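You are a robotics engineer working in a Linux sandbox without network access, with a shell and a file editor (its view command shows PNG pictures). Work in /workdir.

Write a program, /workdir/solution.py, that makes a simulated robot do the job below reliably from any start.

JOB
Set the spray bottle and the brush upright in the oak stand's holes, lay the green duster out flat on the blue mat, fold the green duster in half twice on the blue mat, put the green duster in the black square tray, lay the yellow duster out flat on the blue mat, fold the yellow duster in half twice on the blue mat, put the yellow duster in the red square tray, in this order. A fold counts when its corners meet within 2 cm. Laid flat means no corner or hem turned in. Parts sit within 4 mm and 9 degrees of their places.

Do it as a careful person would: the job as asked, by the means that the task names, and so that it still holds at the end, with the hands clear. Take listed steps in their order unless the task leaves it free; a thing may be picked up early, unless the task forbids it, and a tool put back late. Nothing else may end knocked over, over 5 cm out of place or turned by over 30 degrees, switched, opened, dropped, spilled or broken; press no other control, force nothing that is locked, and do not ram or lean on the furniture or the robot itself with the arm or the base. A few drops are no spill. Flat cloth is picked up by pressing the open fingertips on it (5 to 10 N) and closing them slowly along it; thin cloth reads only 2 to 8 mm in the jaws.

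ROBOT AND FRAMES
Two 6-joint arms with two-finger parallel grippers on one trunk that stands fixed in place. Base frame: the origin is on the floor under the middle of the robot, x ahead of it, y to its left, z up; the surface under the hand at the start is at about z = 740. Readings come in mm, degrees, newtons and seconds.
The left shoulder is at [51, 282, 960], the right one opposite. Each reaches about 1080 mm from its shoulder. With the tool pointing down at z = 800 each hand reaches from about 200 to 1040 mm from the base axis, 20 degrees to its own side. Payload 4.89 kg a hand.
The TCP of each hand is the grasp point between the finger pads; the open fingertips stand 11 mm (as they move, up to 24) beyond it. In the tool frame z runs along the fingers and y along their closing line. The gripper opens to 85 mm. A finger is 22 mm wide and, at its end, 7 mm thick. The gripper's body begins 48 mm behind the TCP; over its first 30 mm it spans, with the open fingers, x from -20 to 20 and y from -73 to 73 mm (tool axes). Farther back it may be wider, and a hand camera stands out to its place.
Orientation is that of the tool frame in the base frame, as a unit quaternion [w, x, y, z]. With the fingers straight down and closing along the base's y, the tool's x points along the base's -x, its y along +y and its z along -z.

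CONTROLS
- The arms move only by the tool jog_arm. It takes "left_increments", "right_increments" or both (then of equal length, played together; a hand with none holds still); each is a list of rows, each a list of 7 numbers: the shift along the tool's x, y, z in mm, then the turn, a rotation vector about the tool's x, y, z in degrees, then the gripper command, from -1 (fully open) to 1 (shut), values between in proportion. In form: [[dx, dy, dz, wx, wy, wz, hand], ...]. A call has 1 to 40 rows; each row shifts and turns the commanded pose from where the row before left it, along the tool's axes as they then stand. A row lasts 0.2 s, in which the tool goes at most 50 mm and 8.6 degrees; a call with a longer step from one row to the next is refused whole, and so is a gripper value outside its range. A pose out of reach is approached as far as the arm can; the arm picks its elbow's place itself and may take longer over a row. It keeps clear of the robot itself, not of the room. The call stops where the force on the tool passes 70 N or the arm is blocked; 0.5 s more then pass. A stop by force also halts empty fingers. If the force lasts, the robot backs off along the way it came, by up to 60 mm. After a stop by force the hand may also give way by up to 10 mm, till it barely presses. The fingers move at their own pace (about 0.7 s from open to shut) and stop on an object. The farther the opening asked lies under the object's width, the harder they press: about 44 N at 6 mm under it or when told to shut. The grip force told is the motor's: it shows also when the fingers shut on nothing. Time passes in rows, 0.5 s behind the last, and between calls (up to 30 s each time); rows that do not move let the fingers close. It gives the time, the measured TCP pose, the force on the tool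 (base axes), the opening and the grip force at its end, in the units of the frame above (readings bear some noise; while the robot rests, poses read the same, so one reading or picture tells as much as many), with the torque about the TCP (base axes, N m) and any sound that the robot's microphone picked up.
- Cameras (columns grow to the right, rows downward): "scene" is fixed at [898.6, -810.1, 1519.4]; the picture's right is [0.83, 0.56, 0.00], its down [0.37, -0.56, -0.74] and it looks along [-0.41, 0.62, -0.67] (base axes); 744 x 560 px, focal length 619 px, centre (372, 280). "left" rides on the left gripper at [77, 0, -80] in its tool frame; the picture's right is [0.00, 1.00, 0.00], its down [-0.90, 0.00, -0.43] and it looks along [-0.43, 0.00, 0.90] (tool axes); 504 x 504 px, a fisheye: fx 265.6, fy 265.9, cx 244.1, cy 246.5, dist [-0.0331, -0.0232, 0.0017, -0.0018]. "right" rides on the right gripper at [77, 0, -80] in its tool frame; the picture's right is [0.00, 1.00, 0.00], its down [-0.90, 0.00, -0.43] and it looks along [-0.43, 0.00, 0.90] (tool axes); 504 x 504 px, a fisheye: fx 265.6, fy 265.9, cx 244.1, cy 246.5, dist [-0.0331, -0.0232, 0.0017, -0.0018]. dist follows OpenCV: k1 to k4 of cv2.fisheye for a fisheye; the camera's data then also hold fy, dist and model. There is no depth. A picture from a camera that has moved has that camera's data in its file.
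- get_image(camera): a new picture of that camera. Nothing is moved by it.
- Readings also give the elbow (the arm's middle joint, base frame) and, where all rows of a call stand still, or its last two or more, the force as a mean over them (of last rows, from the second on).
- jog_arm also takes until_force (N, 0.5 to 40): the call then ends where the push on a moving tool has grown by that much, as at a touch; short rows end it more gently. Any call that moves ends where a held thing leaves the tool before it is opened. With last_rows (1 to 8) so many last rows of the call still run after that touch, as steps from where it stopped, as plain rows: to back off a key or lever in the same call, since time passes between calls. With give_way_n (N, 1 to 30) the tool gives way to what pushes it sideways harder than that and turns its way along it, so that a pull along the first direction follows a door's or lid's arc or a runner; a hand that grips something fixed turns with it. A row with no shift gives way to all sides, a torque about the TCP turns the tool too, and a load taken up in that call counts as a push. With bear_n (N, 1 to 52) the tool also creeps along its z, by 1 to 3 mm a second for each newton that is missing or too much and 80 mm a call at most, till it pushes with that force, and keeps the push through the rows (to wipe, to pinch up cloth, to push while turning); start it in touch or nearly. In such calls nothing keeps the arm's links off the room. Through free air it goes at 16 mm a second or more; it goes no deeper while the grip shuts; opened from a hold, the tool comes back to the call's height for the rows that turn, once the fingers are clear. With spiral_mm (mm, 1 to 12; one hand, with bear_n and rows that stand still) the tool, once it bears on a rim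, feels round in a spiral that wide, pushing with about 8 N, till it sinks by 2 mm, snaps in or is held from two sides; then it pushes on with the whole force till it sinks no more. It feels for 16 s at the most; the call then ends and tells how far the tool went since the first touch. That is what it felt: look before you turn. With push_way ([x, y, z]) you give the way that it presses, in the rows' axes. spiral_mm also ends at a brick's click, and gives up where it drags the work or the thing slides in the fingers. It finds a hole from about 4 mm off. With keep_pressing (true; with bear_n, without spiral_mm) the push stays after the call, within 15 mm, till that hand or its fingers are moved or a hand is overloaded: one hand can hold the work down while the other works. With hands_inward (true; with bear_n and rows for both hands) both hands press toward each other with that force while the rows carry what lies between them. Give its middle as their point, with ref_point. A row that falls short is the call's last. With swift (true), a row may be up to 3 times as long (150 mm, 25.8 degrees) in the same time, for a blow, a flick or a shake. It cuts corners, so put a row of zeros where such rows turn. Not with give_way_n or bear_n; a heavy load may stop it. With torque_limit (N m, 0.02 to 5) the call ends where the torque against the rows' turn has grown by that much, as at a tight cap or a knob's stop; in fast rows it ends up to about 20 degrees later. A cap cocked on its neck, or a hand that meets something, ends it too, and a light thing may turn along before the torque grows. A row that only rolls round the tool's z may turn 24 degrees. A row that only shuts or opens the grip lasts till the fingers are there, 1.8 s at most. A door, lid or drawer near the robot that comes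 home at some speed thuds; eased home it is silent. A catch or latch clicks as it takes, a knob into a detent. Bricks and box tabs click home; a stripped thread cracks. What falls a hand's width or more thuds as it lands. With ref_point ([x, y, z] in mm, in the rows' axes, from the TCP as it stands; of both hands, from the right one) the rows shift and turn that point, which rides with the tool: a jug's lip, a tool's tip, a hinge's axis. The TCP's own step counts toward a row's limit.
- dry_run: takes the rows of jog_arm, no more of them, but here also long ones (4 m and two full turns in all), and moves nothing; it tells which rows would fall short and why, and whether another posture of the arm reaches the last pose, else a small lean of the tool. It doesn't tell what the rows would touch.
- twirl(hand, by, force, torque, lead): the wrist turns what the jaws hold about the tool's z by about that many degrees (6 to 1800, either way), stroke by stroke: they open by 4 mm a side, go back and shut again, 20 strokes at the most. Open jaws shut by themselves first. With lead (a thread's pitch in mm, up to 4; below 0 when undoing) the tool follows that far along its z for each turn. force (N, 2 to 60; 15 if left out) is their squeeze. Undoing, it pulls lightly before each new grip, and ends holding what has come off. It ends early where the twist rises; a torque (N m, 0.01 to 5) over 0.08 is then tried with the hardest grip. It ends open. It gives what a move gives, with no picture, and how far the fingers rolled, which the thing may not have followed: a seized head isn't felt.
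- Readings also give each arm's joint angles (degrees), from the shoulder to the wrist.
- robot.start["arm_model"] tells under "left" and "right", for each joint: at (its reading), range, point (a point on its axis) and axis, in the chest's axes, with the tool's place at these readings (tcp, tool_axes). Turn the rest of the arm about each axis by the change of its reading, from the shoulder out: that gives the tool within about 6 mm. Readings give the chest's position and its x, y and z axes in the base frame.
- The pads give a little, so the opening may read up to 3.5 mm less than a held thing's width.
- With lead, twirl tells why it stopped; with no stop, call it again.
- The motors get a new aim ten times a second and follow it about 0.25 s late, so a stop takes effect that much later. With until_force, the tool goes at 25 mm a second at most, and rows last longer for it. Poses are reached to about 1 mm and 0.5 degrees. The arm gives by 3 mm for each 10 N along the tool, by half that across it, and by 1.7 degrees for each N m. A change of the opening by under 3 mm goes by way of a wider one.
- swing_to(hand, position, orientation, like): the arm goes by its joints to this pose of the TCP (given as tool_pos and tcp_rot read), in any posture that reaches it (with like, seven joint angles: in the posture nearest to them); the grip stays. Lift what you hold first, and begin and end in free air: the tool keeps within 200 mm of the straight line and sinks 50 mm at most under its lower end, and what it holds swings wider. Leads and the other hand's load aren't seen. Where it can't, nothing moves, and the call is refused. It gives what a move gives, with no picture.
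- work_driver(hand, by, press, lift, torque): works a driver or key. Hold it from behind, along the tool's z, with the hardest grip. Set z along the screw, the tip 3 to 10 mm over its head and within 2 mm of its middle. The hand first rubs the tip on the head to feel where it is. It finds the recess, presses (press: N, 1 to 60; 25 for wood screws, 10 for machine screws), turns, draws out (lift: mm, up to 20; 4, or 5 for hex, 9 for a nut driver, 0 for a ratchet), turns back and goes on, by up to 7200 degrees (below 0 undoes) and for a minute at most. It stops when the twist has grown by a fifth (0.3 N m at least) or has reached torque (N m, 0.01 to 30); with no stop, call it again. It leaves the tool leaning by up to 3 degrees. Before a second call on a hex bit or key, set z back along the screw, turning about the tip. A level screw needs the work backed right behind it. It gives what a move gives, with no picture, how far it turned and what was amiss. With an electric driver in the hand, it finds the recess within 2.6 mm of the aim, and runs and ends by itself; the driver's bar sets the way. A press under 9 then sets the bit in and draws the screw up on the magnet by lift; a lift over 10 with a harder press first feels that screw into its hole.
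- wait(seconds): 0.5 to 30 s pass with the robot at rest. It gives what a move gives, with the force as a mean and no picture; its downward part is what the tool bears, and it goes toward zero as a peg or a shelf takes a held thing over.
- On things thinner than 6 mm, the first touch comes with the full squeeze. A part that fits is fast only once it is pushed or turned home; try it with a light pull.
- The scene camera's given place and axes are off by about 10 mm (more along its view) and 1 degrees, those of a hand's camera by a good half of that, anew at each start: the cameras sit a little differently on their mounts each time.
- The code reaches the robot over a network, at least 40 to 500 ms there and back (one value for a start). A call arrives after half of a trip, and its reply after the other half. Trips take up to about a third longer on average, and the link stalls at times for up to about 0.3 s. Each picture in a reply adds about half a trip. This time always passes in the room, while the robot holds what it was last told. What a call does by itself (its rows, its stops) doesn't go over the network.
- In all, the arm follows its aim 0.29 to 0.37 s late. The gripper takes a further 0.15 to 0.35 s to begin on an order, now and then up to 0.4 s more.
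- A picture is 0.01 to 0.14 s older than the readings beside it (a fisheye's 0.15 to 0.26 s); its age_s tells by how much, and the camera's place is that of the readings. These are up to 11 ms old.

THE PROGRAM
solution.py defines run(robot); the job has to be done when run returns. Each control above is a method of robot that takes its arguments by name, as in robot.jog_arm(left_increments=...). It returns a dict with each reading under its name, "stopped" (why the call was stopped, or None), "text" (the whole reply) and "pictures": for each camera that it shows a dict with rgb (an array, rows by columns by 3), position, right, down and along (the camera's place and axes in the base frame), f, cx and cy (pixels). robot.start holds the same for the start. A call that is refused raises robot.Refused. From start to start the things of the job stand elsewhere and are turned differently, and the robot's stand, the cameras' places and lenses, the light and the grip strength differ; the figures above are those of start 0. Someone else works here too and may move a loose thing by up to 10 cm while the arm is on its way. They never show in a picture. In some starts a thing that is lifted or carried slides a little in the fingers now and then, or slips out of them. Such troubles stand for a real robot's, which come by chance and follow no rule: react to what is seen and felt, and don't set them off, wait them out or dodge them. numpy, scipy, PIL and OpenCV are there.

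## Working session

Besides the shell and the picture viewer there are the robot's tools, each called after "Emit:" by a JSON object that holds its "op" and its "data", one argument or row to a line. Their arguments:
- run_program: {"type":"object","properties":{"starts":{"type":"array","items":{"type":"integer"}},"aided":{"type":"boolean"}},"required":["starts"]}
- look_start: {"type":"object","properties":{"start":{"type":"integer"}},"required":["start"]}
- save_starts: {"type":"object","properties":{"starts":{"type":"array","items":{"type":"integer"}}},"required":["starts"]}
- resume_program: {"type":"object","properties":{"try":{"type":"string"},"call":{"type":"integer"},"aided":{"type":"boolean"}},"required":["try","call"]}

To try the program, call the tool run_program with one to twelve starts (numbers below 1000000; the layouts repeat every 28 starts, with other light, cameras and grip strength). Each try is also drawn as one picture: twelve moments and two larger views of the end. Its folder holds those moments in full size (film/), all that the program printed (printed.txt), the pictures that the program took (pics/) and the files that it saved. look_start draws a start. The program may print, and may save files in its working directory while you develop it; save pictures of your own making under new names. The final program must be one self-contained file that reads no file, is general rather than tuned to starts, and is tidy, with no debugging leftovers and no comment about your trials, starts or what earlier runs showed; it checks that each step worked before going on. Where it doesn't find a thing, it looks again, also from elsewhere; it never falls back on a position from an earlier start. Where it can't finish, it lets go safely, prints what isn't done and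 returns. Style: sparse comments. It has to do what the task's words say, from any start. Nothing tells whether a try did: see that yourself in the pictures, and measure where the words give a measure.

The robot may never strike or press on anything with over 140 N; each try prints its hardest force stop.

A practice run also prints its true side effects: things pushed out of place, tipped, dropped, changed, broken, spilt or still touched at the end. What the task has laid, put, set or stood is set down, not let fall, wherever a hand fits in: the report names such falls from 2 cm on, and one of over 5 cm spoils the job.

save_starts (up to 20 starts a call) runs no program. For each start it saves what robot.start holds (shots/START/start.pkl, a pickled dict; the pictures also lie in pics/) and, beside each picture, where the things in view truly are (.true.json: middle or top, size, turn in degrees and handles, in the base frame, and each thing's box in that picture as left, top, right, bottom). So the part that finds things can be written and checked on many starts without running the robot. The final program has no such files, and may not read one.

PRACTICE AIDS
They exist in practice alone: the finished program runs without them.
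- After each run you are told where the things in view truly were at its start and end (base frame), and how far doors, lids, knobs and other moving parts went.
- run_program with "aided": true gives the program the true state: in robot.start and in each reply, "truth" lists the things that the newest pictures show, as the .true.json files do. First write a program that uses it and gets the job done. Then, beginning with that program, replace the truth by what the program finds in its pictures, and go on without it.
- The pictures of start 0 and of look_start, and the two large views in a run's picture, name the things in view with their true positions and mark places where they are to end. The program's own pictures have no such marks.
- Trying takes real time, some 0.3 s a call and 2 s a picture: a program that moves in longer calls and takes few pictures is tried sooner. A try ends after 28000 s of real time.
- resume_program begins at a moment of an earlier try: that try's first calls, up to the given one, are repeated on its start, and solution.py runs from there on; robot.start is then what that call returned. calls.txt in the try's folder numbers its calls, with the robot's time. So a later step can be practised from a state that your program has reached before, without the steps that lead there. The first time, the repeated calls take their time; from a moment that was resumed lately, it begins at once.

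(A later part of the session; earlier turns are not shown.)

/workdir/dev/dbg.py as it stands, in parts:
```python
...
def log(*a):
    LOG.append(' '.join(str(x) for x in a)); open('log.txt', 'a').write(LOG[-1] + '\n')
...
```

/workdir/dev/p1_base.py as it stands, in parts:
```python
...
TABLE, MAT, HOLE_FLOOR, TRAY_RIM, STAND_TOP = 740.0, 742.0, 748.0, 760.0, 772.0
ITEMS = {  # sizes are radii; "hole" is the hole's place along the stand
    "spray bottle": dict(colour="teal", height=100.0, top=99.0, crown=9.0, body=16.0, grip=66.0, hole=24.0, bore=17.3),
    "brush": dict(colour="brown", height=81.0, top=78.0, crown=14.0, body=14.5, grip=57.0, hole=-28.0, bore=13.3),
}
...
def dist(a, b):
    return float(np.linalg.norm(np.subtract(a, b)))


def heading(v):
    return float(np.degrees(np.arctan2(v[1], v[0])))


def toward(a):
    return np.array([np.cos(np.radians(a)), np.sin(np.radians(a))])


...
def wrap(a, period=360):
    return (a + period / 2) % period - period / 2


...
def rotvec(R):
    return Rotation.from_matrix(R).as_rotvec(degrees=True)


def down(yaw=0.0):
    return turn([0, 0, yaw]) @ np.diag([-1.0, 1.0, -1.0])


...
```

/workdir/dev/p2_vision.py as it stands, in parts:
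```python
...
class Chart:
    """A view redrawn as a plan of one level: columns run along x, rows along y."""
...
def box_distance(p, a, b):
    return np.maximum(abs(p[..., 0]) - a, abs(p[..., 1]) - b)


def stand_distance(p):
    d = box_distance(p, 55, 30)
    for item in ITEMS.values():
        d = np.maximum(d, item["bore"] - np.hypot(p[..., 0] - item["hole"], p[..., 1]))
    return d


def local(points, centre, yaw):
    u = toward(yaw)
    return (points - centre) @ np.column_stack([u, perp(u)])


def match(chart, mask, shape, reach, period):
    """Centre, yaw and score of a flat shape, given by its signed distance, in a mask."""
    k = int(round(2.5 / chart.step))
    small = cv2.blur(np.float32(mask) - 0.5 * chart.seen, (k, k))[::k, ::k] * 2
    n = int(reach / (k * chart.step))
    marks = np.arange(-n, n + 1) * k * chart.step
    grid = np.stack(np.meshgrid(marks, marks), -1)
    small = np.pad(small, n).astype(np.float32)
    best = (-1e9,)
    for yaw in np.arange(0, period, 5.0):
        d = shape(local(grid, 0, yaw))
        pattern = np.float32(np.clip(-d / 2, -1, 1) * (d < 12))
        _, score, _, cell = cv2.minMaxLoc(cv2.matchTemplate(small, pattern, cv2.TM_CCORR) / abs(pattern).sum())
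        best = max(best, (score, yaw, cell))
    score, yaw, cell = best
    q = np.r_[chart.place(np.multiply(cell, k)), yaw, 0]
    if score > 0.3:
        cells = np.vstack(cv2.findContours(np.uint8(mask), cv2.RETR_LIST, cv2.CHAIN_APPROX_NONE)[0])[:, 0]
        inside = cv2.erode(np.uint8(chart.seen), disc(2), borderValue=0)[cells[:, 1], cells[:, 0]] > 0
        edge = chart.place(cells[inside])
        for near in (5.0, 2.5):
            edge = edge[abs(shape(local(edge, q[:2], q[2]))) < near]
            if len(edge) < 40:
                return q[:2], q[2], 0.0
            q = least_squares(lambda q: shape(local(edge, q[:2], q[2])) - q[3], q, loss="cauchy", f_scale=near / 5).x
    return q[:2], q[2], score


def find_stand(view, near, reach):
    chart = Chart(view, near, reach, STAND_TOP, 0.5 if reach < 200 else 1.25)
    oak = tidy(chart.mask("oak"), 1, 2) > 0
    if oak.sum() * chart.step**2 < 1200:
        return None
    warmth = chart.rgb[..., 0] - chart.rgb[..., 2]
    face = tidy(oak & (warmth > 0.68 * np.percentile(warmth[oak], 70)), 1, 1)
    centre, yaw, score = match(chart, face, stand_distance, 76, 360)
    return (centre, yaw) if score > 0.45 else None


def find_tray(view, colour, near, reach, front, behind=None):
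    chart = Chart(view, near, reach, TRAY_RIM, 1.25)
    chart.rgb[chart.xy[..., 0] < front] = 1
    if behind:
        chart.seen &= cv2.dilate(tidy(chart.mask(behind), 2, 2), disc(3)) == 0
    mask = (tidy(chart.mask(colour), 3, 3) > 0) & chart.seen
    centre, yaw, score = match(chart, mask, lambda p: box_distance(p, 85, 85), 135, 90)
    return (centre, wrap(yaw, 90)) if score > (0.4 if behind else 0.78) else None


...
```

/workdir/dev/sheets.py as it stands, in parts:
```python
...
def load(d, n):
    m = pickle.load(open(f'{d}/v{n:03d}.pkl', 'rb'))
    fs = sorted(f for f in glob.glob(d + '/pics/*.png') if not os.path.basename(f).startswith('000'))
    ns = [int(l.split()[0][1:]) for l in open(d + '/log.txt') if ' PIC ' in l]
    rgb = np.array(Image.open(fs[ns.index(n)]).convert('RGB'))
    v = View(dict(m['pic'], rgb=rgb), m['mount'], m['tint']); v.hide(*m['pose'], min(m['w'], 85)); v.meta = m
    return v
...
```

```bash
cd /workdir/runs/050_start69; awk '/NOTE sheet/{exit} {print substr($0,1,150)}' log.txt | sed -n '17,400p' | grep -v 'PIC\|settle' | cut -c1-130 | head -150
```

```text
FRONT [595.4 597.4 596.4 596.4 597.4 597.4 597.4] [ 626.9 -174.1]
#17 t=36.5 look_from:522<survey:578<find:685<seat:826  | r [781.9, -436.8, 1047.8] F[0.1, -0.5, 0.3] w85.1  
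#19 t=40.1 look_from:522<pick:712<seat:827  | r [867.3, -516.2, 903.4] F[-0.5, -0.3, 0.6] w85.1  
#21 t=42.3 pick:721<seat:827  | r [812.4, -515.9, 875.6] F[0.1, 0.8, -0.1] w54.3  
#23 t=46.1 pick:726<seat:827 {'until_force': 5} | r [810.9, -514.6, 805.8] F[0.0, -0.5, 0.0] w54.3  
#28 t=54.1 pick:729<seat:827  | r [812.2, -514.4, 806.2] F[0.6, -0.5, 0.4] w31.7  
#30 t=59.1 carry:770<insert:789<seat:829  | r [813.4, -515.0, 831.1] F[-0.2, -0.1, -0.1] w31.7  
HOLD 0.0 1.0 31.7
#32 t=60.9 carry:770<insert:789<seat:829  | r [862.5, -517.6, 830.8] F[-0.9, -0.1, -0.6] w31.7  
HOLD 0.0 1.0 31.7
#34 t=62.7 carry:770<insert:789<seat:829  | r [911.5, -520.7, 832.1] F[-0.3, 0.0, 0.7] w31.7  
HOLD 0.0 0.99 31.7
#36 t=64.5 carry:770<insert:789<seat:829  | r [912.7, -520.8, 851.3] F[0.7, 0.0, -1.0] w31.7  
HOLD 0.0 1.0 31.7
#38 t=66.3 carry:770<insert:789<seat:829  | r [939.7, -532.6, 850.3] F[0.1, 0.3, 0.3] w31.7  
HOLD 0.0 1.0 31.7
#40 t=68.1 carry:770<insert:789<seat:829  | r [967.4, -544.4, 851.3] F[-0.1, 0.2, -0.1] w31.7  
HOLD 0.0 1.0 31.7
#43 t=72.4 insert:799<seat:829 {'until_force': 5} | r [970.0, -542.8, 814.2] F[-0.5, 0.1, 0.9] w31.7 stopped in row 10 (right hand
HOLD 0.0 1.0 31.7
#45 t=74.6 seat:830  | r [970.1, -542.8, 814.2] F[0.1, 0.5, -0.4] w46.1  
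#46 t=75.8 rise:528<seat:831  | r [971.4, -541.9, 889.6] F[0.3, 0.0, 0.4] w46.1  
#47 t=77.4 seat:832  | r [971.4, -541.9, 889.5] F[0.1, -0.2, -0.2] w84.8  
#48 t=79.0 look_from:522<seated:816<seat:833  | r [939.4, -508.4, 907.4] F[0.1, 0.3, -0.8] w84.8  
#50 t=81.7 look_from:522<survey:578<find:685<seat:826  | r [782.1, -434.6, 1051.2] F[-0.5, -0.1, -0.1] w84.8  
#52 t=85.3 look_from:522<pick:712<seat:827  | r [791.0, -460.7, 903.7] F[-0.5, -0.5, -0.3] w84.8  
#54 t=87.7 pick:721<seat:827  | r [733.4, -458.5, 856.0] F[-0.2, 0.5, -0.5] w50.8  
#56 t=91.2 pick:726<seat:827 {'until_force': 5} | r [734.1, -459.4, 796.5] F[-0.1, -0.7, -0.1] w50.8  
#58 t=96.3 pick:729<seat:827  | r [735.5, -460.4, 796.5] F[0.0, 0.2, -1.0] w26.7  
#60 t=103.0 carry:770<insert:789<seat:829  | r [736.2, -460.2, 821.8] F[-0.6, 0.2, 0.2] w26.7  
HOLD 0.0 0.96 26.7
#62 t=104.8 carry:770<insert:789<seat:829  | r [782.2, -461.2, 822.3] F[0.5, -0.2, -1.0] w26.7  
HOLD 0.0 0.99 26.7
#64 t=106.7 carry:770<insert:789<seat:829  | r [827.7, -459.2, 821.4] F[0.6, 0.1, -0.6] w26.7  
HOLD 0.0 0.99 26.7
#66 t=108.5 carry:770<insert:789<seat:829  | r [872.1, -457.8, 822.9] F[0.6, 0.4, 0.3] w26.7  
HOLD 0.0 1.0 26.7
#68 t=110.3 carry:770<insert:789<seat:829  | r [915.6, -457.3, 823.2] F[0.6, -0.6, 0.0] w26.7  
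HOLD 0.0 0.96 26.7
#70 t=112.5 carry:770<insert:789<seat:829  | r [943.3, -435.8, 823.8] F[-0.1, 1.0, -0.4] w26.7  
HOLD 0.0 0.96 26.7
#72 t=114.3 carry:770<insert:789<seat:829  | r [943.6, -436.2, 842.7] F[0.0, 0.5, -0.7] w26.7  
HOLD 0.0 0.96 26.7
#74 t=116.1 carry:770<insert:789<seat:829  | r [959.4, -455.5, 841.5] F[0.0, 0.5, -0.8] w26.7  
HOLD 0.0 0.94 26.7
#76 t=118.0 carry:770<insert:789<seat:829  | r [973.7, -476.4, 841.6] F[0.1, 0.4, -1.1] w26.7  
HOLD 0.0 0.91 26.7
#78 t=119.8 carry:770<insert:789<seat:829  | r [987.1, -497.7, 842.1] F[0.5, -0.6, 0.1] w26.7  
HOLD 0.0 0.66 26.7
#80 t=122.0 carry:770<insert:789<seat:829  | r [977.0, -524.6, 842.6] F[1.1, 1.1, -1.1] w26.7  
HOLD 0.0 0.5 26.7
#82 t=123.9 carry:770<insert:789<seat:829  | r [965.9, -551.2, 841.7] F[0.3, 0.8, -0.3] w26.7  
HOLD 0.0 0.5 26.7
#84 t=125.9 carry:770<insert:789<seat:829  | r [955.3, -574.6, 842.1] F[1.4, 2.0, 0.1] w26.7  
HOLD 0.0 0.49 26.7
#86 t=127.7 carry:770<insert:789<seat:829  | r [944.2, -599.0, 842.6] F[0.5, 0.9, 0.4] w26.7  
HOLD 0.0 0.49 26.7
#88 t=129.6 carry:770<insert:789<seat:829  | r [933.7, -621.5, 841.7] F[1.0, 0.5, 0.3] w26.7  
HOLD 0.0 0.49 26.7
#90 t=131.8 carry:770<insert:789<seat:829  | r [919.7, -644.3, 841.9] F[1.3, 1.0, -0.3] w26.7  
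HOLD 0.0 0.49 26.7
#92 t=133.6 carry:770<insert:789<seat:829  | r [906.5, -665.8, 842.4] F[1.9, 1.8, 0.3] w26.7  
HOLD 0.0 0.5 26.7
#94 t=135.4 carry:770<insert:789<seat:829  | r [892.2, -687.4, 841.4] F[2.0, 1.4, 0.1] w26.7  
HOLD 0.0 0.5 26.7
#96 t=138.8 carry:770<insert:808<seat:829  | r [988.1, -497.6, 841.9] F[-0.3, -0.5, 0.1] w26.7  
HOLD 0.0 0.98 26.7
#98 t=142.0 set_down:764<insert:809<seat:829 {'until_force': 4} | r [988.2, -498.3, 796.5] F[0.2, 0.2, 1.0] w26.7 stopped in row 1
#99 t=144.2 seat:830  | r [988.2, -498.3, 796.6] F[-0.1, -0.1, -0.4] w43.2  
#100 t=145.4 rise:528<seat:831  | r [986.3, -497.8, 889.1] F[0.1, 0.0, 0.9] w43.2  
#101 t=147.7 seat:832  | r [986.4, -497.8, 889.5] F[-0.2, 0.3, -0.6] w85.2  
#102 t=150.7 look_from:522<seated:816<seat:833  | r [866.6, -707.6, 910.6] F[-0.7, 0.8, 0.6] w85.2  
#104 t=152.8 look_from:522<seated:816<seat:833  | r [909.4, -664.6, 902.7] F[0.2, 0.4, 0.4] w85.2  
#106 t=156.0 look_from:522<survey:578<find:685<seat:826  | r [780.9, -435.2, 1050.8] F[-0.3, 1.0, 0.9] w85.2  
#108 t=159.9 look_from:522<pick:712<seat:827  | r [940.3, -492.0, 899.4] F[0.2, -0.3, -0.1] w85.2  
#110 t=162.1 pick:721<seat:827  | r [986.5, -499.8, 855.6] F[0.4, 0.0, -0.2] w51.2  
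#112 t=165.5 pick:726<seat:827 {'until_force': 5} | r [987.1, -501.6, 795.3] F[-0.3, -0.1, -1.0] w51.2  
#117 t=173.1 pick:729<seat:827  | r [986.9, -500.3, 795.9] F[-0.3, 0.4, -0.7] w26.4  
#119 t=177.8 carry:770<insert:789<seat:829  | r [987.8, -499.2, 823.2] F[-0.3, -0.4, -0.9] w26.4  
HOLD 0.0 1.0 26.4
#121 t=180.4 carry:770<insert:789<seat:829  | r [952.2, -542.4, 823.2] F[-0.7, -1.0, -0.3] w26.4  
HOLD 0.0 1.0 26.4
#123 t=183.0 carry:770<insert:789<seat:829  | r [917.7, -589.0, 823.4] F[-0.5, -0.2, -0.6] w26.4  
HOLD 1.0 0.98 26.4
#125 t=184.8 carry:770<insert:789<seat:829  | r [917.8, -588.9, 842.8] F[0.3, 0.4, 0.5] w26.4  
HOLD 1.0 0.98 26.4
#127 t=186.6 carry:770<insert:789<seat:829  | r [915.7, -614.0, 842.9] F[-0.5, 0.1, -0.1] w26.4  
HOLD 0.0 0.99 26.4
#129 t=188.4 carry:770<insert:789<seat:829  | r [911.8, -638.9, 841.9] F[-0.7, 0.9, -1.2] w26.4  
HOLD 0.0 0.97 26.4
#131 t=190.2 carry:770<insert:789<seat:829  | r [908.0, -663.9, 842.8] F[0.3, -0.4, -0.8] w26.4  
HOLD 0.0 0.97 26.4
#137 t=198.2 insert:799<seat:829 {'until_force': 5} | r [907.6, -665.8, 803.9] F[0.1, -0.1, 0.5] w26.4 stopped in row 10 (right ha
HOLD 0.0 0.9 26.4
#139 t=200.6 seat:830  | r [907.6, -665.8, 803.9] F[-0.2, 0.6, 0.7] w43.1  
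#140 t=201.8 rise:528<seat:831  | r [907.4, -666.9, 889.8] F[0.2, -0.4, 0.2] w43.1  
#141 t=203.2 seat:832  | r [907.4, -667.2, 890.0] F[-0.1, -0.3, 0.4] w85.1  
#142 t=207.2 look_from:522<seated:816<seat:833  | r [921.1, -622.6, 909.2] F[-0.6, -0.3, 0.1] w85.1  
#144 t=211.1 park:534<see:915<lay_flat:1094<finish:1300  | r [401.9, -519.7, 997.8] F[0.2, 1.5, -0.1] w85.1  
#145 t=214.3 look_from:522<see:917<lay_flat:1094<finish:1300  | l [878.8, 323.3, 930.6] F[0.4, 0.2, 0.0] w85.3  
#147 t=216.6 look_from:522<see:917<lay_flat:1094<finish:1300  | l [774.4, 311.9, 930.5] F[0.4, -0.4, -0.4] w85.3  
```

View /workdir/runs/050_start69/film.png

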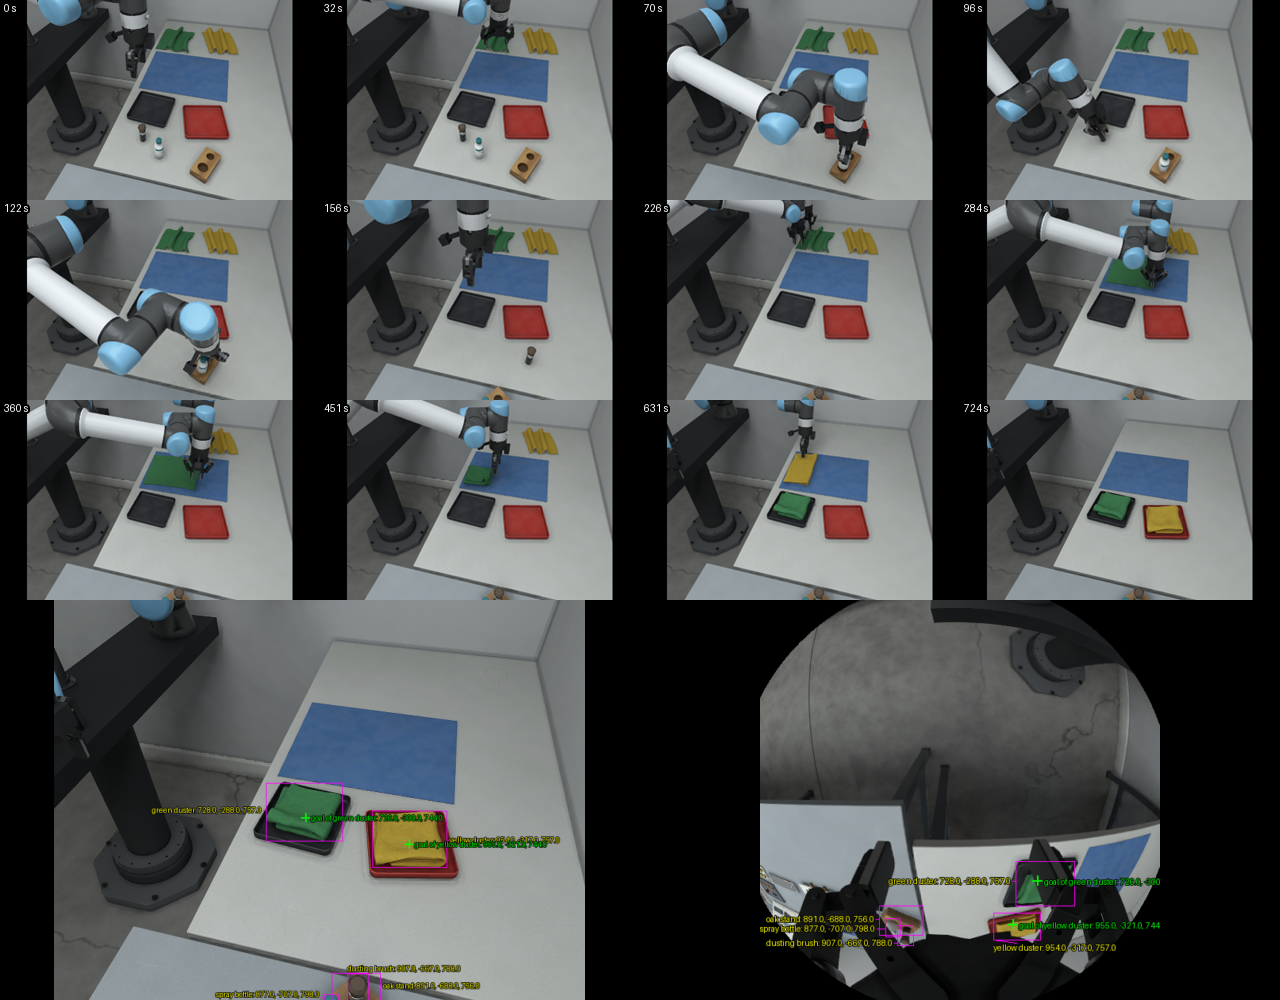

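```bash
cd /workdir/dev; cat sheets.py; cat > sv.py <<'E'
from sheets import *
d=sys.argv[1]; near=np.array(eval(sys.argv[2]),float); ims=[]
for n in map(int,sys.argv[3:]):
    v=load('/workdir/runs/'+d,n); st=find_stand(v,near,170); print(n,st,v.meta['pose'][0], rotvec(v.meta['pose'][1]@down().T))
    ch=Chart(v,near,110,STAND_TOP,220/400); im=Image.fromarray(np.uint8(ch.rgb.clip(0,1)*255)[:400,:400]); D=ImageDraw.Draw(im)
    if st:
        g=stand_distance(local(ch.xy,*st))[:400,:400]; a=np.array(im); a[abs(g)<0.4]=(255,0,255); im=Image.fromarray(a)
    ims+= [im, Image.fromarray(v.pic['rgb']).resize((400,400))]
W=Image.new('RGB',(400*len(ims)//2,800))
for i,im in enumerate(ims): W.paste(im,(i//2*400,i%2*400))
W.save('/workdir/v/m.png')
E
python3 sv.py 050_start69 '[979,-520]' 51 77 79 83
```

```text
import sys, glob, pickle, os, re
from PIL import Image, ImageDraw
exec(open('/workdir/dev/p1_base.py').read() + open('/workdir/dev/p2_vision.py').read())
def load(d, n):
    m = pickle.load(open(f'{d}/v{n:03d}.pkl', 'rb'))
    fs = sorted(f for f in glob.glob(d + '/pics/*.png') if not os.path.basename(f).startswith('000'))
    ns = [int(l.split()[0][1:]) for l in open(d + '/log.txt') if ' PIC ' in l]
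    rgb = np.array(Image.open(fs[ns.index(n)]).convert('RGB'))
    v = View(dict(m['pic'], rgb=rgb), m['mount'], m['tint']); v.hide(*m['pose'], min(m['w'], 85)); v.meta = m
    return v
def entries(d, pat):
    last = None
    for l in open(d + '/log.txt'):
        if ' PIC ' in l: last = int(l.split()[0][1:])
        if re.match(pat, l): yield last, l
def tile(ims, cols, out='m'):
    S = ims[0].size; M = Image.new('RGB', (S[0] * cols, S[1] * ((len(ims) + cols - 1) // cols)))
    for i, im in enumerate(ims): M.paste(im, (S[0] * (i % cols), S[1] * (i // cols)))
    M.save(f'/workdir/v/{out}.png')
if __name__ == '__main__':
    # sheets.py runs pattern reach z cols [size]
    ims = []; reach, z, cols = map(int, sys.argv[3:6]); S = int(sys.argv[6]) if len(sys.argv) > 6 else 310
    for d in sorted(glob.glob('/workdir/runs/' + sys.argv[1])):
        for n, l in entries(d, sys.argv[2]):
            v = load(d, n)
            if l.startswith('PEEK'):
                xy = np.array([float(x) for x in re.findall(r'\[(.*?)\]', l)[0].split()]); u = v.pixel(at(xy, 755)).astype(int)
                im = Image.fromarray(np.uint8(np.clip(v.rgb * 330, 0, 255))).crop((u[0] - reach, u[1] - reach, u[0] + reach, u[1] + reach)).resize((S, S), Image.LANCZOS)
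            else:
                c = np.array(eval(re.search(r' c (\[\[.*?\]\])', l).group(1))).mean(0)
                ch = Chart(v, c, reach, z, 2 * reach / S); im = Image.fromarray(np.uint8(np.clip(ch.rgb * 300, 0, 255))[:S, :S].transpose(1, 0, 2)[::-1, ::-1].copy())
            ImageDraw.Draw(im).text((3, 3), f'{d.split("_")[-1]} #{n} ' + ' '.join(l.split()[1:3]), fill=(255, 0, 255)); ims.append(im)
    tile(ims, cols)
51 (array([ 975.65687477, -521.80023805]), np.float64(245.60313525368935)) [ 782.1 -434.6 1051.2] [0. 0. 0.]
77 (array([ 978.63112399, -521.48406199]), np.float64(245.48579377654394)) [ 973.7 -476.4  841.6] [ 13.52270722 -21.44140965  64.20240276]
79 (array([ 976.73718916, -525.17681008]), np.float64(66.02286549441853)) [ 987.1 -497.7  842.1] [ 13.52270722 -21.44140965  64.20240276]
83 (array([ 944.6437303 , -596.39976622]), np.float64(64.45368033677758)) [ 965.9 -551.2  841.7] [ 12.59634836 -21.55913469  60.80160457]
```

View /workdir/v/m.png

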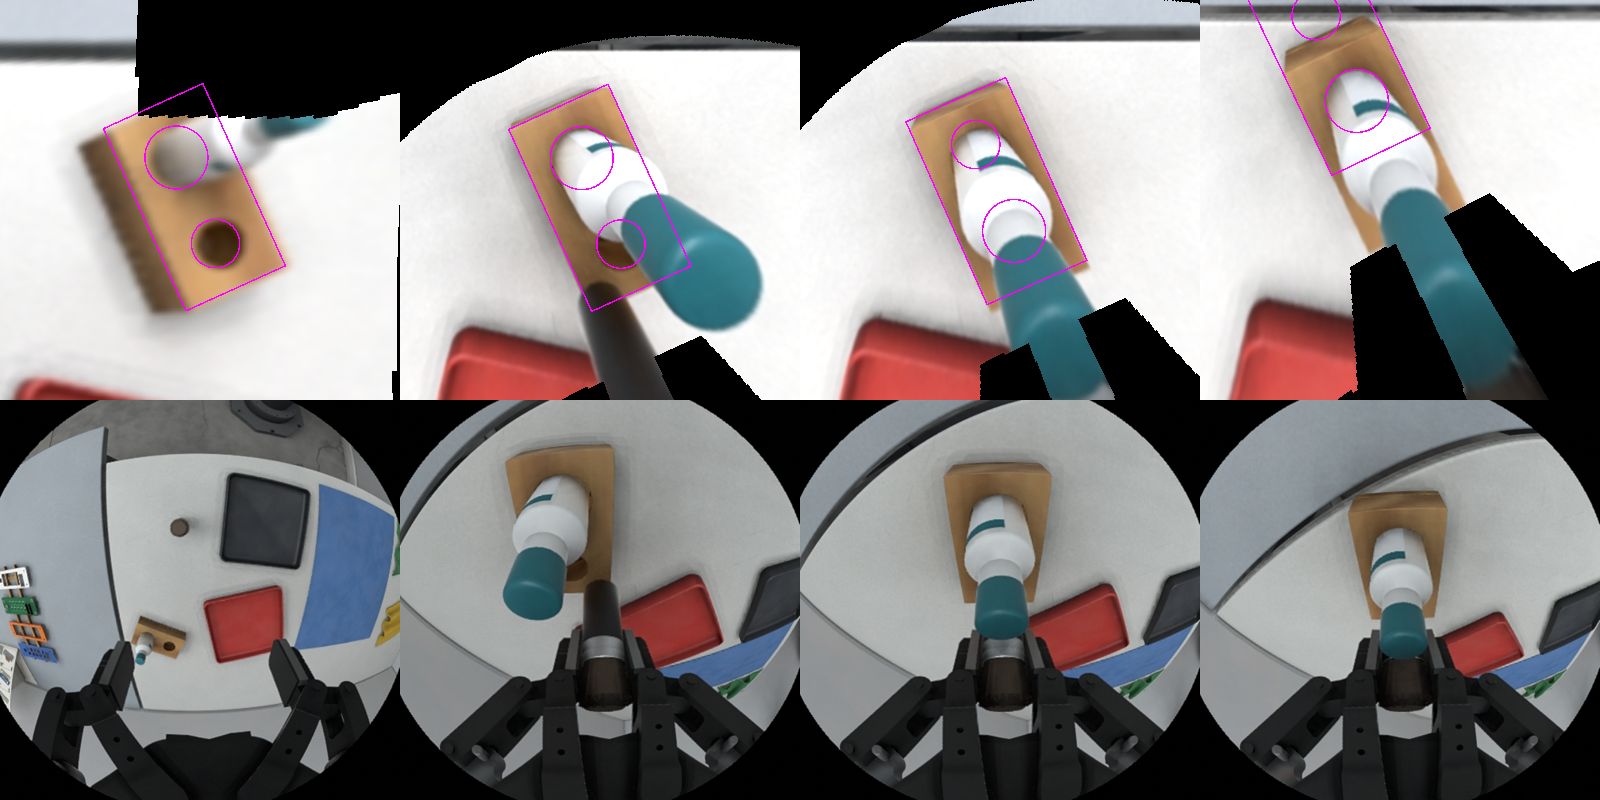

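```bash
cd /workdir/dev; cat > hv.py <<'E'
from sheets import *
for d in sorted(sum([glob.glob('/workdir/runs/'+p) for p in sys.argv[1:]],[])):
    L=open(d+'/log.txt').read().split('\n'); st=None; last=None; sv=None; k=0
    for i,l in enumerate(L):
        if 'NOTE' in l: break
        if ' PIC ' in l:
            n=int(l.split()[0][1:])
            if 'survey' in l and sv is None:
                v=load(d,n); sv=find_stand(v,[760,-450],380)
            if 'carry' in l: last=n
            if 'seated' in l and last and sv:
                a=find_stand(load(d,n),sv[0],170); v=load(d,last); b=find_stand(v,sv[0],170)
                if a and b:
                    p=v.meta['pose'][0][:2]; item=min(ITEMS,key=lambda t:dist(p,a[0]+toward(a[1])*ITEMS[t]['hole']))
                    h=lambda s:s[0]+toward(s[1])*ITEMS[item]['hole']
                    ang=wrap(heading(v.pos[:2]-p)-a[1])
                    print(d[-11:],last,item[:5],'cam %4.0f'%ang,'hover-seated',local(h(b),h(a),a[1]).round(1),'%.0f'%wrap(b[1]-a[1]),'| survey',local(h(sv),h(a),a[1]).round(1),'%.0f'%wrap(sv[1]-a[1]))
                else: print(d[-11:],last,a,b)
                last=None; sv=None
        if 'spiral' in l: print('   spiral')
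E
python3 hv.py '047*' '049*' '050*'
```

```text
047_start56 43 spray cam  172 hover-seated [-0.7  1.4] 0 | survey [-0.6  2. ] 0
047_start56 72 (array([ 601.59243136, -471.01422107]), np.float64(-1.9917480153150073)) None
047_start57 40 spray cam  109 hover-seated [-0.2 -0.1] 0 | survey [-1.7  0.4] 1
047_start57 76 (array([ 843.23430552, -393.04875676]), np.float64(23.178689001488348)) None
047_start59 45 spray cam  168 hover-seated [-0.5  1.8] 0 | survey [-1.3  1.7] 0
047_start59 77 (array([ 766.6007501 , -455.49053966]), np.float64(355.2220965226465)) None
047_start61 45 spray cam  -94 hover-seated [0.1 0.4] 0 | survey [-0.7  0.5] 0
047_start61 77 (array([ 558.48232996, -496.65499502]), np.float64(264.154431095541)) None
047_start68 45 spray cam -158 hover-seated [-0.2  1.8] 1 | survey [-1.9  0.5] 1
047_start68 83 (array([ 898.55082966, -410.95870921]), np.float64(339.45222087991743)) None
047_start73 28 (array([ 715.41223082, -435.85146338]), np.float64(272.52257847876194)) None
047_start73 50 (array([ 715.41775726, -435.64086924]), np.float64(272.5981728892056)) None
047_start73 83 spray cam  -97 hover-seated [-0.5 -0.6] -0 | survey [ 0.4 -0.5] -0
   spiral
047_start73 111 (array([ 718.11693703, -439.46503109]), np.float64(272.87829048587895)) None
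049_start46 35 spray cam   58 hover-seated [-0.2  0.3] -1 | survey [-0.6  0.9] -1
049_start46 68 brush cam    5 hover-seated [-0.7 -2.1] 0 | survey [1.  0.5] 1
049_start49 53 spray cam  179 hover-seated [-0.4 -0.5] 0 | survey [-1.7 -0.6] 0
049_start49 87 (array([ 840.07532115, -475.52046981]), np.float64(0.1683932619606228)) None
049_start50 40 spray cam   38 hover-seated [ 0.6 -0.1] -1 | survey [-0.5 -0.1] -1
049_start50 73 brush cam    7 hover-seated [ 1.9 -2.1] 0 | survey [ 1.5 -0.5] 1
049_start52 43 spray cam  -81 hover-seated [ 0.5 -0.2] 0 | survey [ 1.  -0.7] -0
049_start52 80 brush cam   -8 hover-seated [1.  0.8] -0 | survey [ 1.6 -0.8] -0
049_start55 36 (array([ 845.07143694, -409.53042646]), np.float64(110.08925890447588)) None
049_start55 65 spray cam   70 hover-seated [-0.2  0.3] -1 | survey [-0.3  0. ] -1
049_start55 98 brush cam   -3 hover-seated [ 0.4 -1.9] 0 | survey [0.  0.4] 1
049_start65 35 (array([ 810.39629381, -435.47137303]), np.float64(353.40319274471216)) None
049_start65 74 spray cam -179 hover-seated [-1.1  1.6] 0 | survey [-1.6  2. ] 0
049_start65 107 (array([ 811.54796407, -436.30699228]), np.float64(353.720141722929)) None
050_start58 38 (array([ 736.97405838, -510.23875683]), np.float64(150.4391335972256)) None
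050_start58 77 brush cam   17 hover-seated [ 1.8 -2.7] 0 | survey [ 1.9 -1.6] 0
050_start62 53 spray cam -168 hover-seated [-1.2  1.9] 0 | survey [-1.7  1.2] -0
050_start62 76 (array([ 776.79419289, -471.03232317]), np.float64(342.7675352166056)) None
050_start62 99 (array([ 776.62681824, -470.93844072]), np.float64(342.94601465932874)) None
050_start62 132 (array([ 777.00138852, -471.47201273]), np.float64(342.92490611492934)) None
050_start64 45 (array([ 757.23417172, -470.69194944]), np.float64(143.7076275590259)) None
050_start64 86 brush cam    5 hover-seated [-0.1 -1.7] 0 | survey [1.4 0.2] 0
050_start66 43 spray cam   70 hover-seated [0.4 0.2] -0 | survey [ 0.2 -0.5] -0
050_start66 77 brush cam    5 hover-seated [ 0.1 -1.2] 0 | survey [-0.5 -0.8] 0
050_start67 44 spray cam -121 hover-seated [-0.3  0.3] 0 | survey [0.1 1. ] 0
   spiral
050_start67 78 (array([ 726.07862426, -478.25407126]), np.float64(297.9332413832169)) None
050_start69 41 spray cam  -71 hover-seated [-0.9  0.1] 0 | survey [ 1.6 -0.9] 0
050_start69 97 (array([ 891.80176681, -688.30297453]), np.float64(233.93811934501693)) None
050_start69 132 brush cam -167 hover-seated [0.4 0.4] -180 | survey [-1.2 -1.8] 1
050_start70 42 spray cam -138 hover-seated [-0.3  0.2] 0 | survey [-0.9  0.9] 0
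050_start70 78 (array([ 617.13854462, -450.79397202]), np.float64(312.7941018841037)) None
050_start71 49 (array([ 842.84207382, -475.12509716]), np.float64(156.9238242152665)) None
050_start71 90 brush cam    8 hover-seated [-0.7 -2. ] 0 | survey [ 1.3 -0.7] 0
050_start72 37 (array([ 776.18841586, -433.69537111]), np.float64(141.07775202143762)) None
050_start72 64 (array([ 775.32796723, -434.60286868]), np.float64(142.39646146364308)) None
050_start72 100 brush cam    3 hover-seated [ 1.2 -1.4] -0 | survey [2.2 1.7] -0
050_start75 43 (array([ 753.30046804, -483.2616176 ]), np.float64(150.4395566428597)) None
050_start75 78 brush cam    4 hover-seated [ 2.  -2.7] -0 | survey [ 2.1 -1.2] 0
```

```bash
cd /workdir/dev; python3 - <<'E'
s=open('p2_vision.py').read()
s=s.replace("def match(chart, mask, shape, reach, period):","def match(chart, mask, shape, reach, yaws):")
s=s.replace("for yaw in np.arange(0, period, 5.0):","for yaw in yaws:")
s=s.replace("def find_stand(view, near, reach):\n","def find_stand(view, near, reach, about=None, least=0.45):\n    \"\"\"With its holes hidden the stand looks the same from both ends, so a known yaw narrows the search.\"\"\"\n")
s=s.replace("""    centre, yaw, score = match(chart, face, stand_distance, 76, 360)
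    return (centre, yaw) if score > 0.45 else None""","""    yaws = np.arange(0, 360, 5.0) if about is None else about + np.arange(-60, 61, 5.0)
    centre, yaw, score = match(chart, face, stand_distance, 76, yaws)
    find_stand.score = score  #D
    return (centre, yaw) if score > least else None""")
s=s.replace("lambda p: box_distance(p, 85, 85), 135, 90)","lambda p: box_distance(p, 85, 85), 135, np.arange(0, 90, 5.0))")
open('p2_vision.py','w').write(s)
E
cat > hv2.py <<'E'
from sheets import *
import time
R=[]
for d in sorted(sum([glob.glob('/workdir/runs/'+p) for p in sys.argv[1:]],[])):
    L=open(d+'/log.txt').read().split('\n'); sv=None; o=[]
    for i,l in enumerate(L):
        if 'NOTE' in l: break
        if ' PIC ' in l:
            n=int(l.split()[0][1:])
            if 'survey' in l:
                sv=find_stand(load(d,n),[760,-450],380) or sv; o.append('|S%.2f'%find_stand.score)
            if 'carry' in l and sv and not ('69' in d[-3:] and 79<n<99):
                v=load(d,n); find_stand.score=0; t=time.time(); b=find_stand(v,sv[0],170,sv[1]); t=time.time()-t
                o.append('%.0f/%.2f'%(dist(b[0],sv[0]),find_stand.score) if b else '-')
    print(d[-11:],' '.join(o))
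print(t)
E
python3 hv2.py '047*' '049*' '050*'
```

```text
047_start56 |S0.95 - - - - 0/0.60 1/0.69 0/0.69 0/0.63 1/0.71 |S0.75 - - - - - -
047_start57 |S0.95 - - - - - - 2/0.70 |S0.76 1/0.77 1/0.82 1/0.66 - - - -
047_start59 |S0.95 - - - 1/0.56 1/0.90 1/0.94 1/0.83 1/0.73 |S0.75 - 0/0.48 0/0.56 - -
047_start61 |S0.96 - - 1/0.49 1/0.93 0/0.98 0/0.98 0/0.89 1/0.71 |S0.81 0/0.74 1/0.55 1/0.61 0/0.51 -
047_start68 |S0.95 - - - - 1/0.54 2/0.53 2/0.54 2/0.71 |S0.79 - - - - - - -
047_start73 |S0.95 - |S0.96 - |S0.95 - - - - - - 0/0.50 1/0.70 |S0.76 - - - - -
049_start46 |S0.90 - - - - 1/0.50 |S0.73 - - - 3/0.66 3/0.72 3/0.66 4/0.47
049_start49 |S0.96 - - - - - - - 1/0.58 1/0.67 1/0.71 1/0.66 1/0.72 |S0.79 - - - - - -
049_start50 |S0.96 - - - - - - 1/0.46 |S0.75 - - - - 1/0.65 0/0.73 1/0.57 2/0.47
049_start52 |S0.95 - - - - - - 1/0.66 |S0.79 - - - 1/0.57 1/0.61 1/0.67 1/0.56 2/0.48
049_start55 |S0.96 - - - |S0.96 - - - - - 0/0.61 |S0.75 - 3/0.71 3/0.68 3/0.72 3/0.61 3/0.52
049_start65 |S0.94 - - - |S0.94 - - - - 2/0.55 1/0.62 2/0.64 1/0.63 1/0.70 |S0.77 - - - - -
050_start58 |S0.95 1/0.95 - - - - - |S0.73 - - - - 2/0.56 2/0.73 2/0.75 1/0.67 1/0.63 1/0.53
050_start62 |S0.92 - - - - - - - 1/0.75 1/0.81 1/0.82 1/0.71 1/0.72 |S0.79 - |S0.79 - - |S0.78 - - - - - -
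050_start64 |S0.94 - - - - - - - - |S0.70 - - - - - - 3/0.74 3/0.76 3/0.71 3/0.60 3/0.51
050_start66 |S0.95 - - - 1/0.86 1/0.98 0/0.98 0/0.98 0/0.82 1/0.59 |S0.82 - - 1/0.75 1/0.69 1/0.74 1/0.63 1/0.48
050_start67 |S0.92 - - - - - 0/0.48 1/0.55 1/0.72 |S0.78 - - 1/0.46 - -
050_start69 |S0.84 - - - - - 3/0.71 |S0.73 - - - - 3/0.73 2/0.66 3/0.69 3/0.72 3/0.54 3/0.51 |S0.81 - - - - - - 46/0.47
050_start70 |S0.95 - - - - - 3/0.53 1/0.72 |S0.78 - - - - - -
050_start71 |S0.96 - - - - - - - - - - |S0.65 - - - - - 2/0.58 2/0.65 2/0.60 2/0.49
050_start72 |S0.96 - - - - - |S0.97 - - - - - |S0.66 - - - 2/0.65 2/0.72 3/0.57 3/0.48
050_start75 |S0.97 - - - - - - - |S0.65 - - 1/0.48 1/0.66 0/0.73 1/0.59 2/0.48
0.23535585403442383
```

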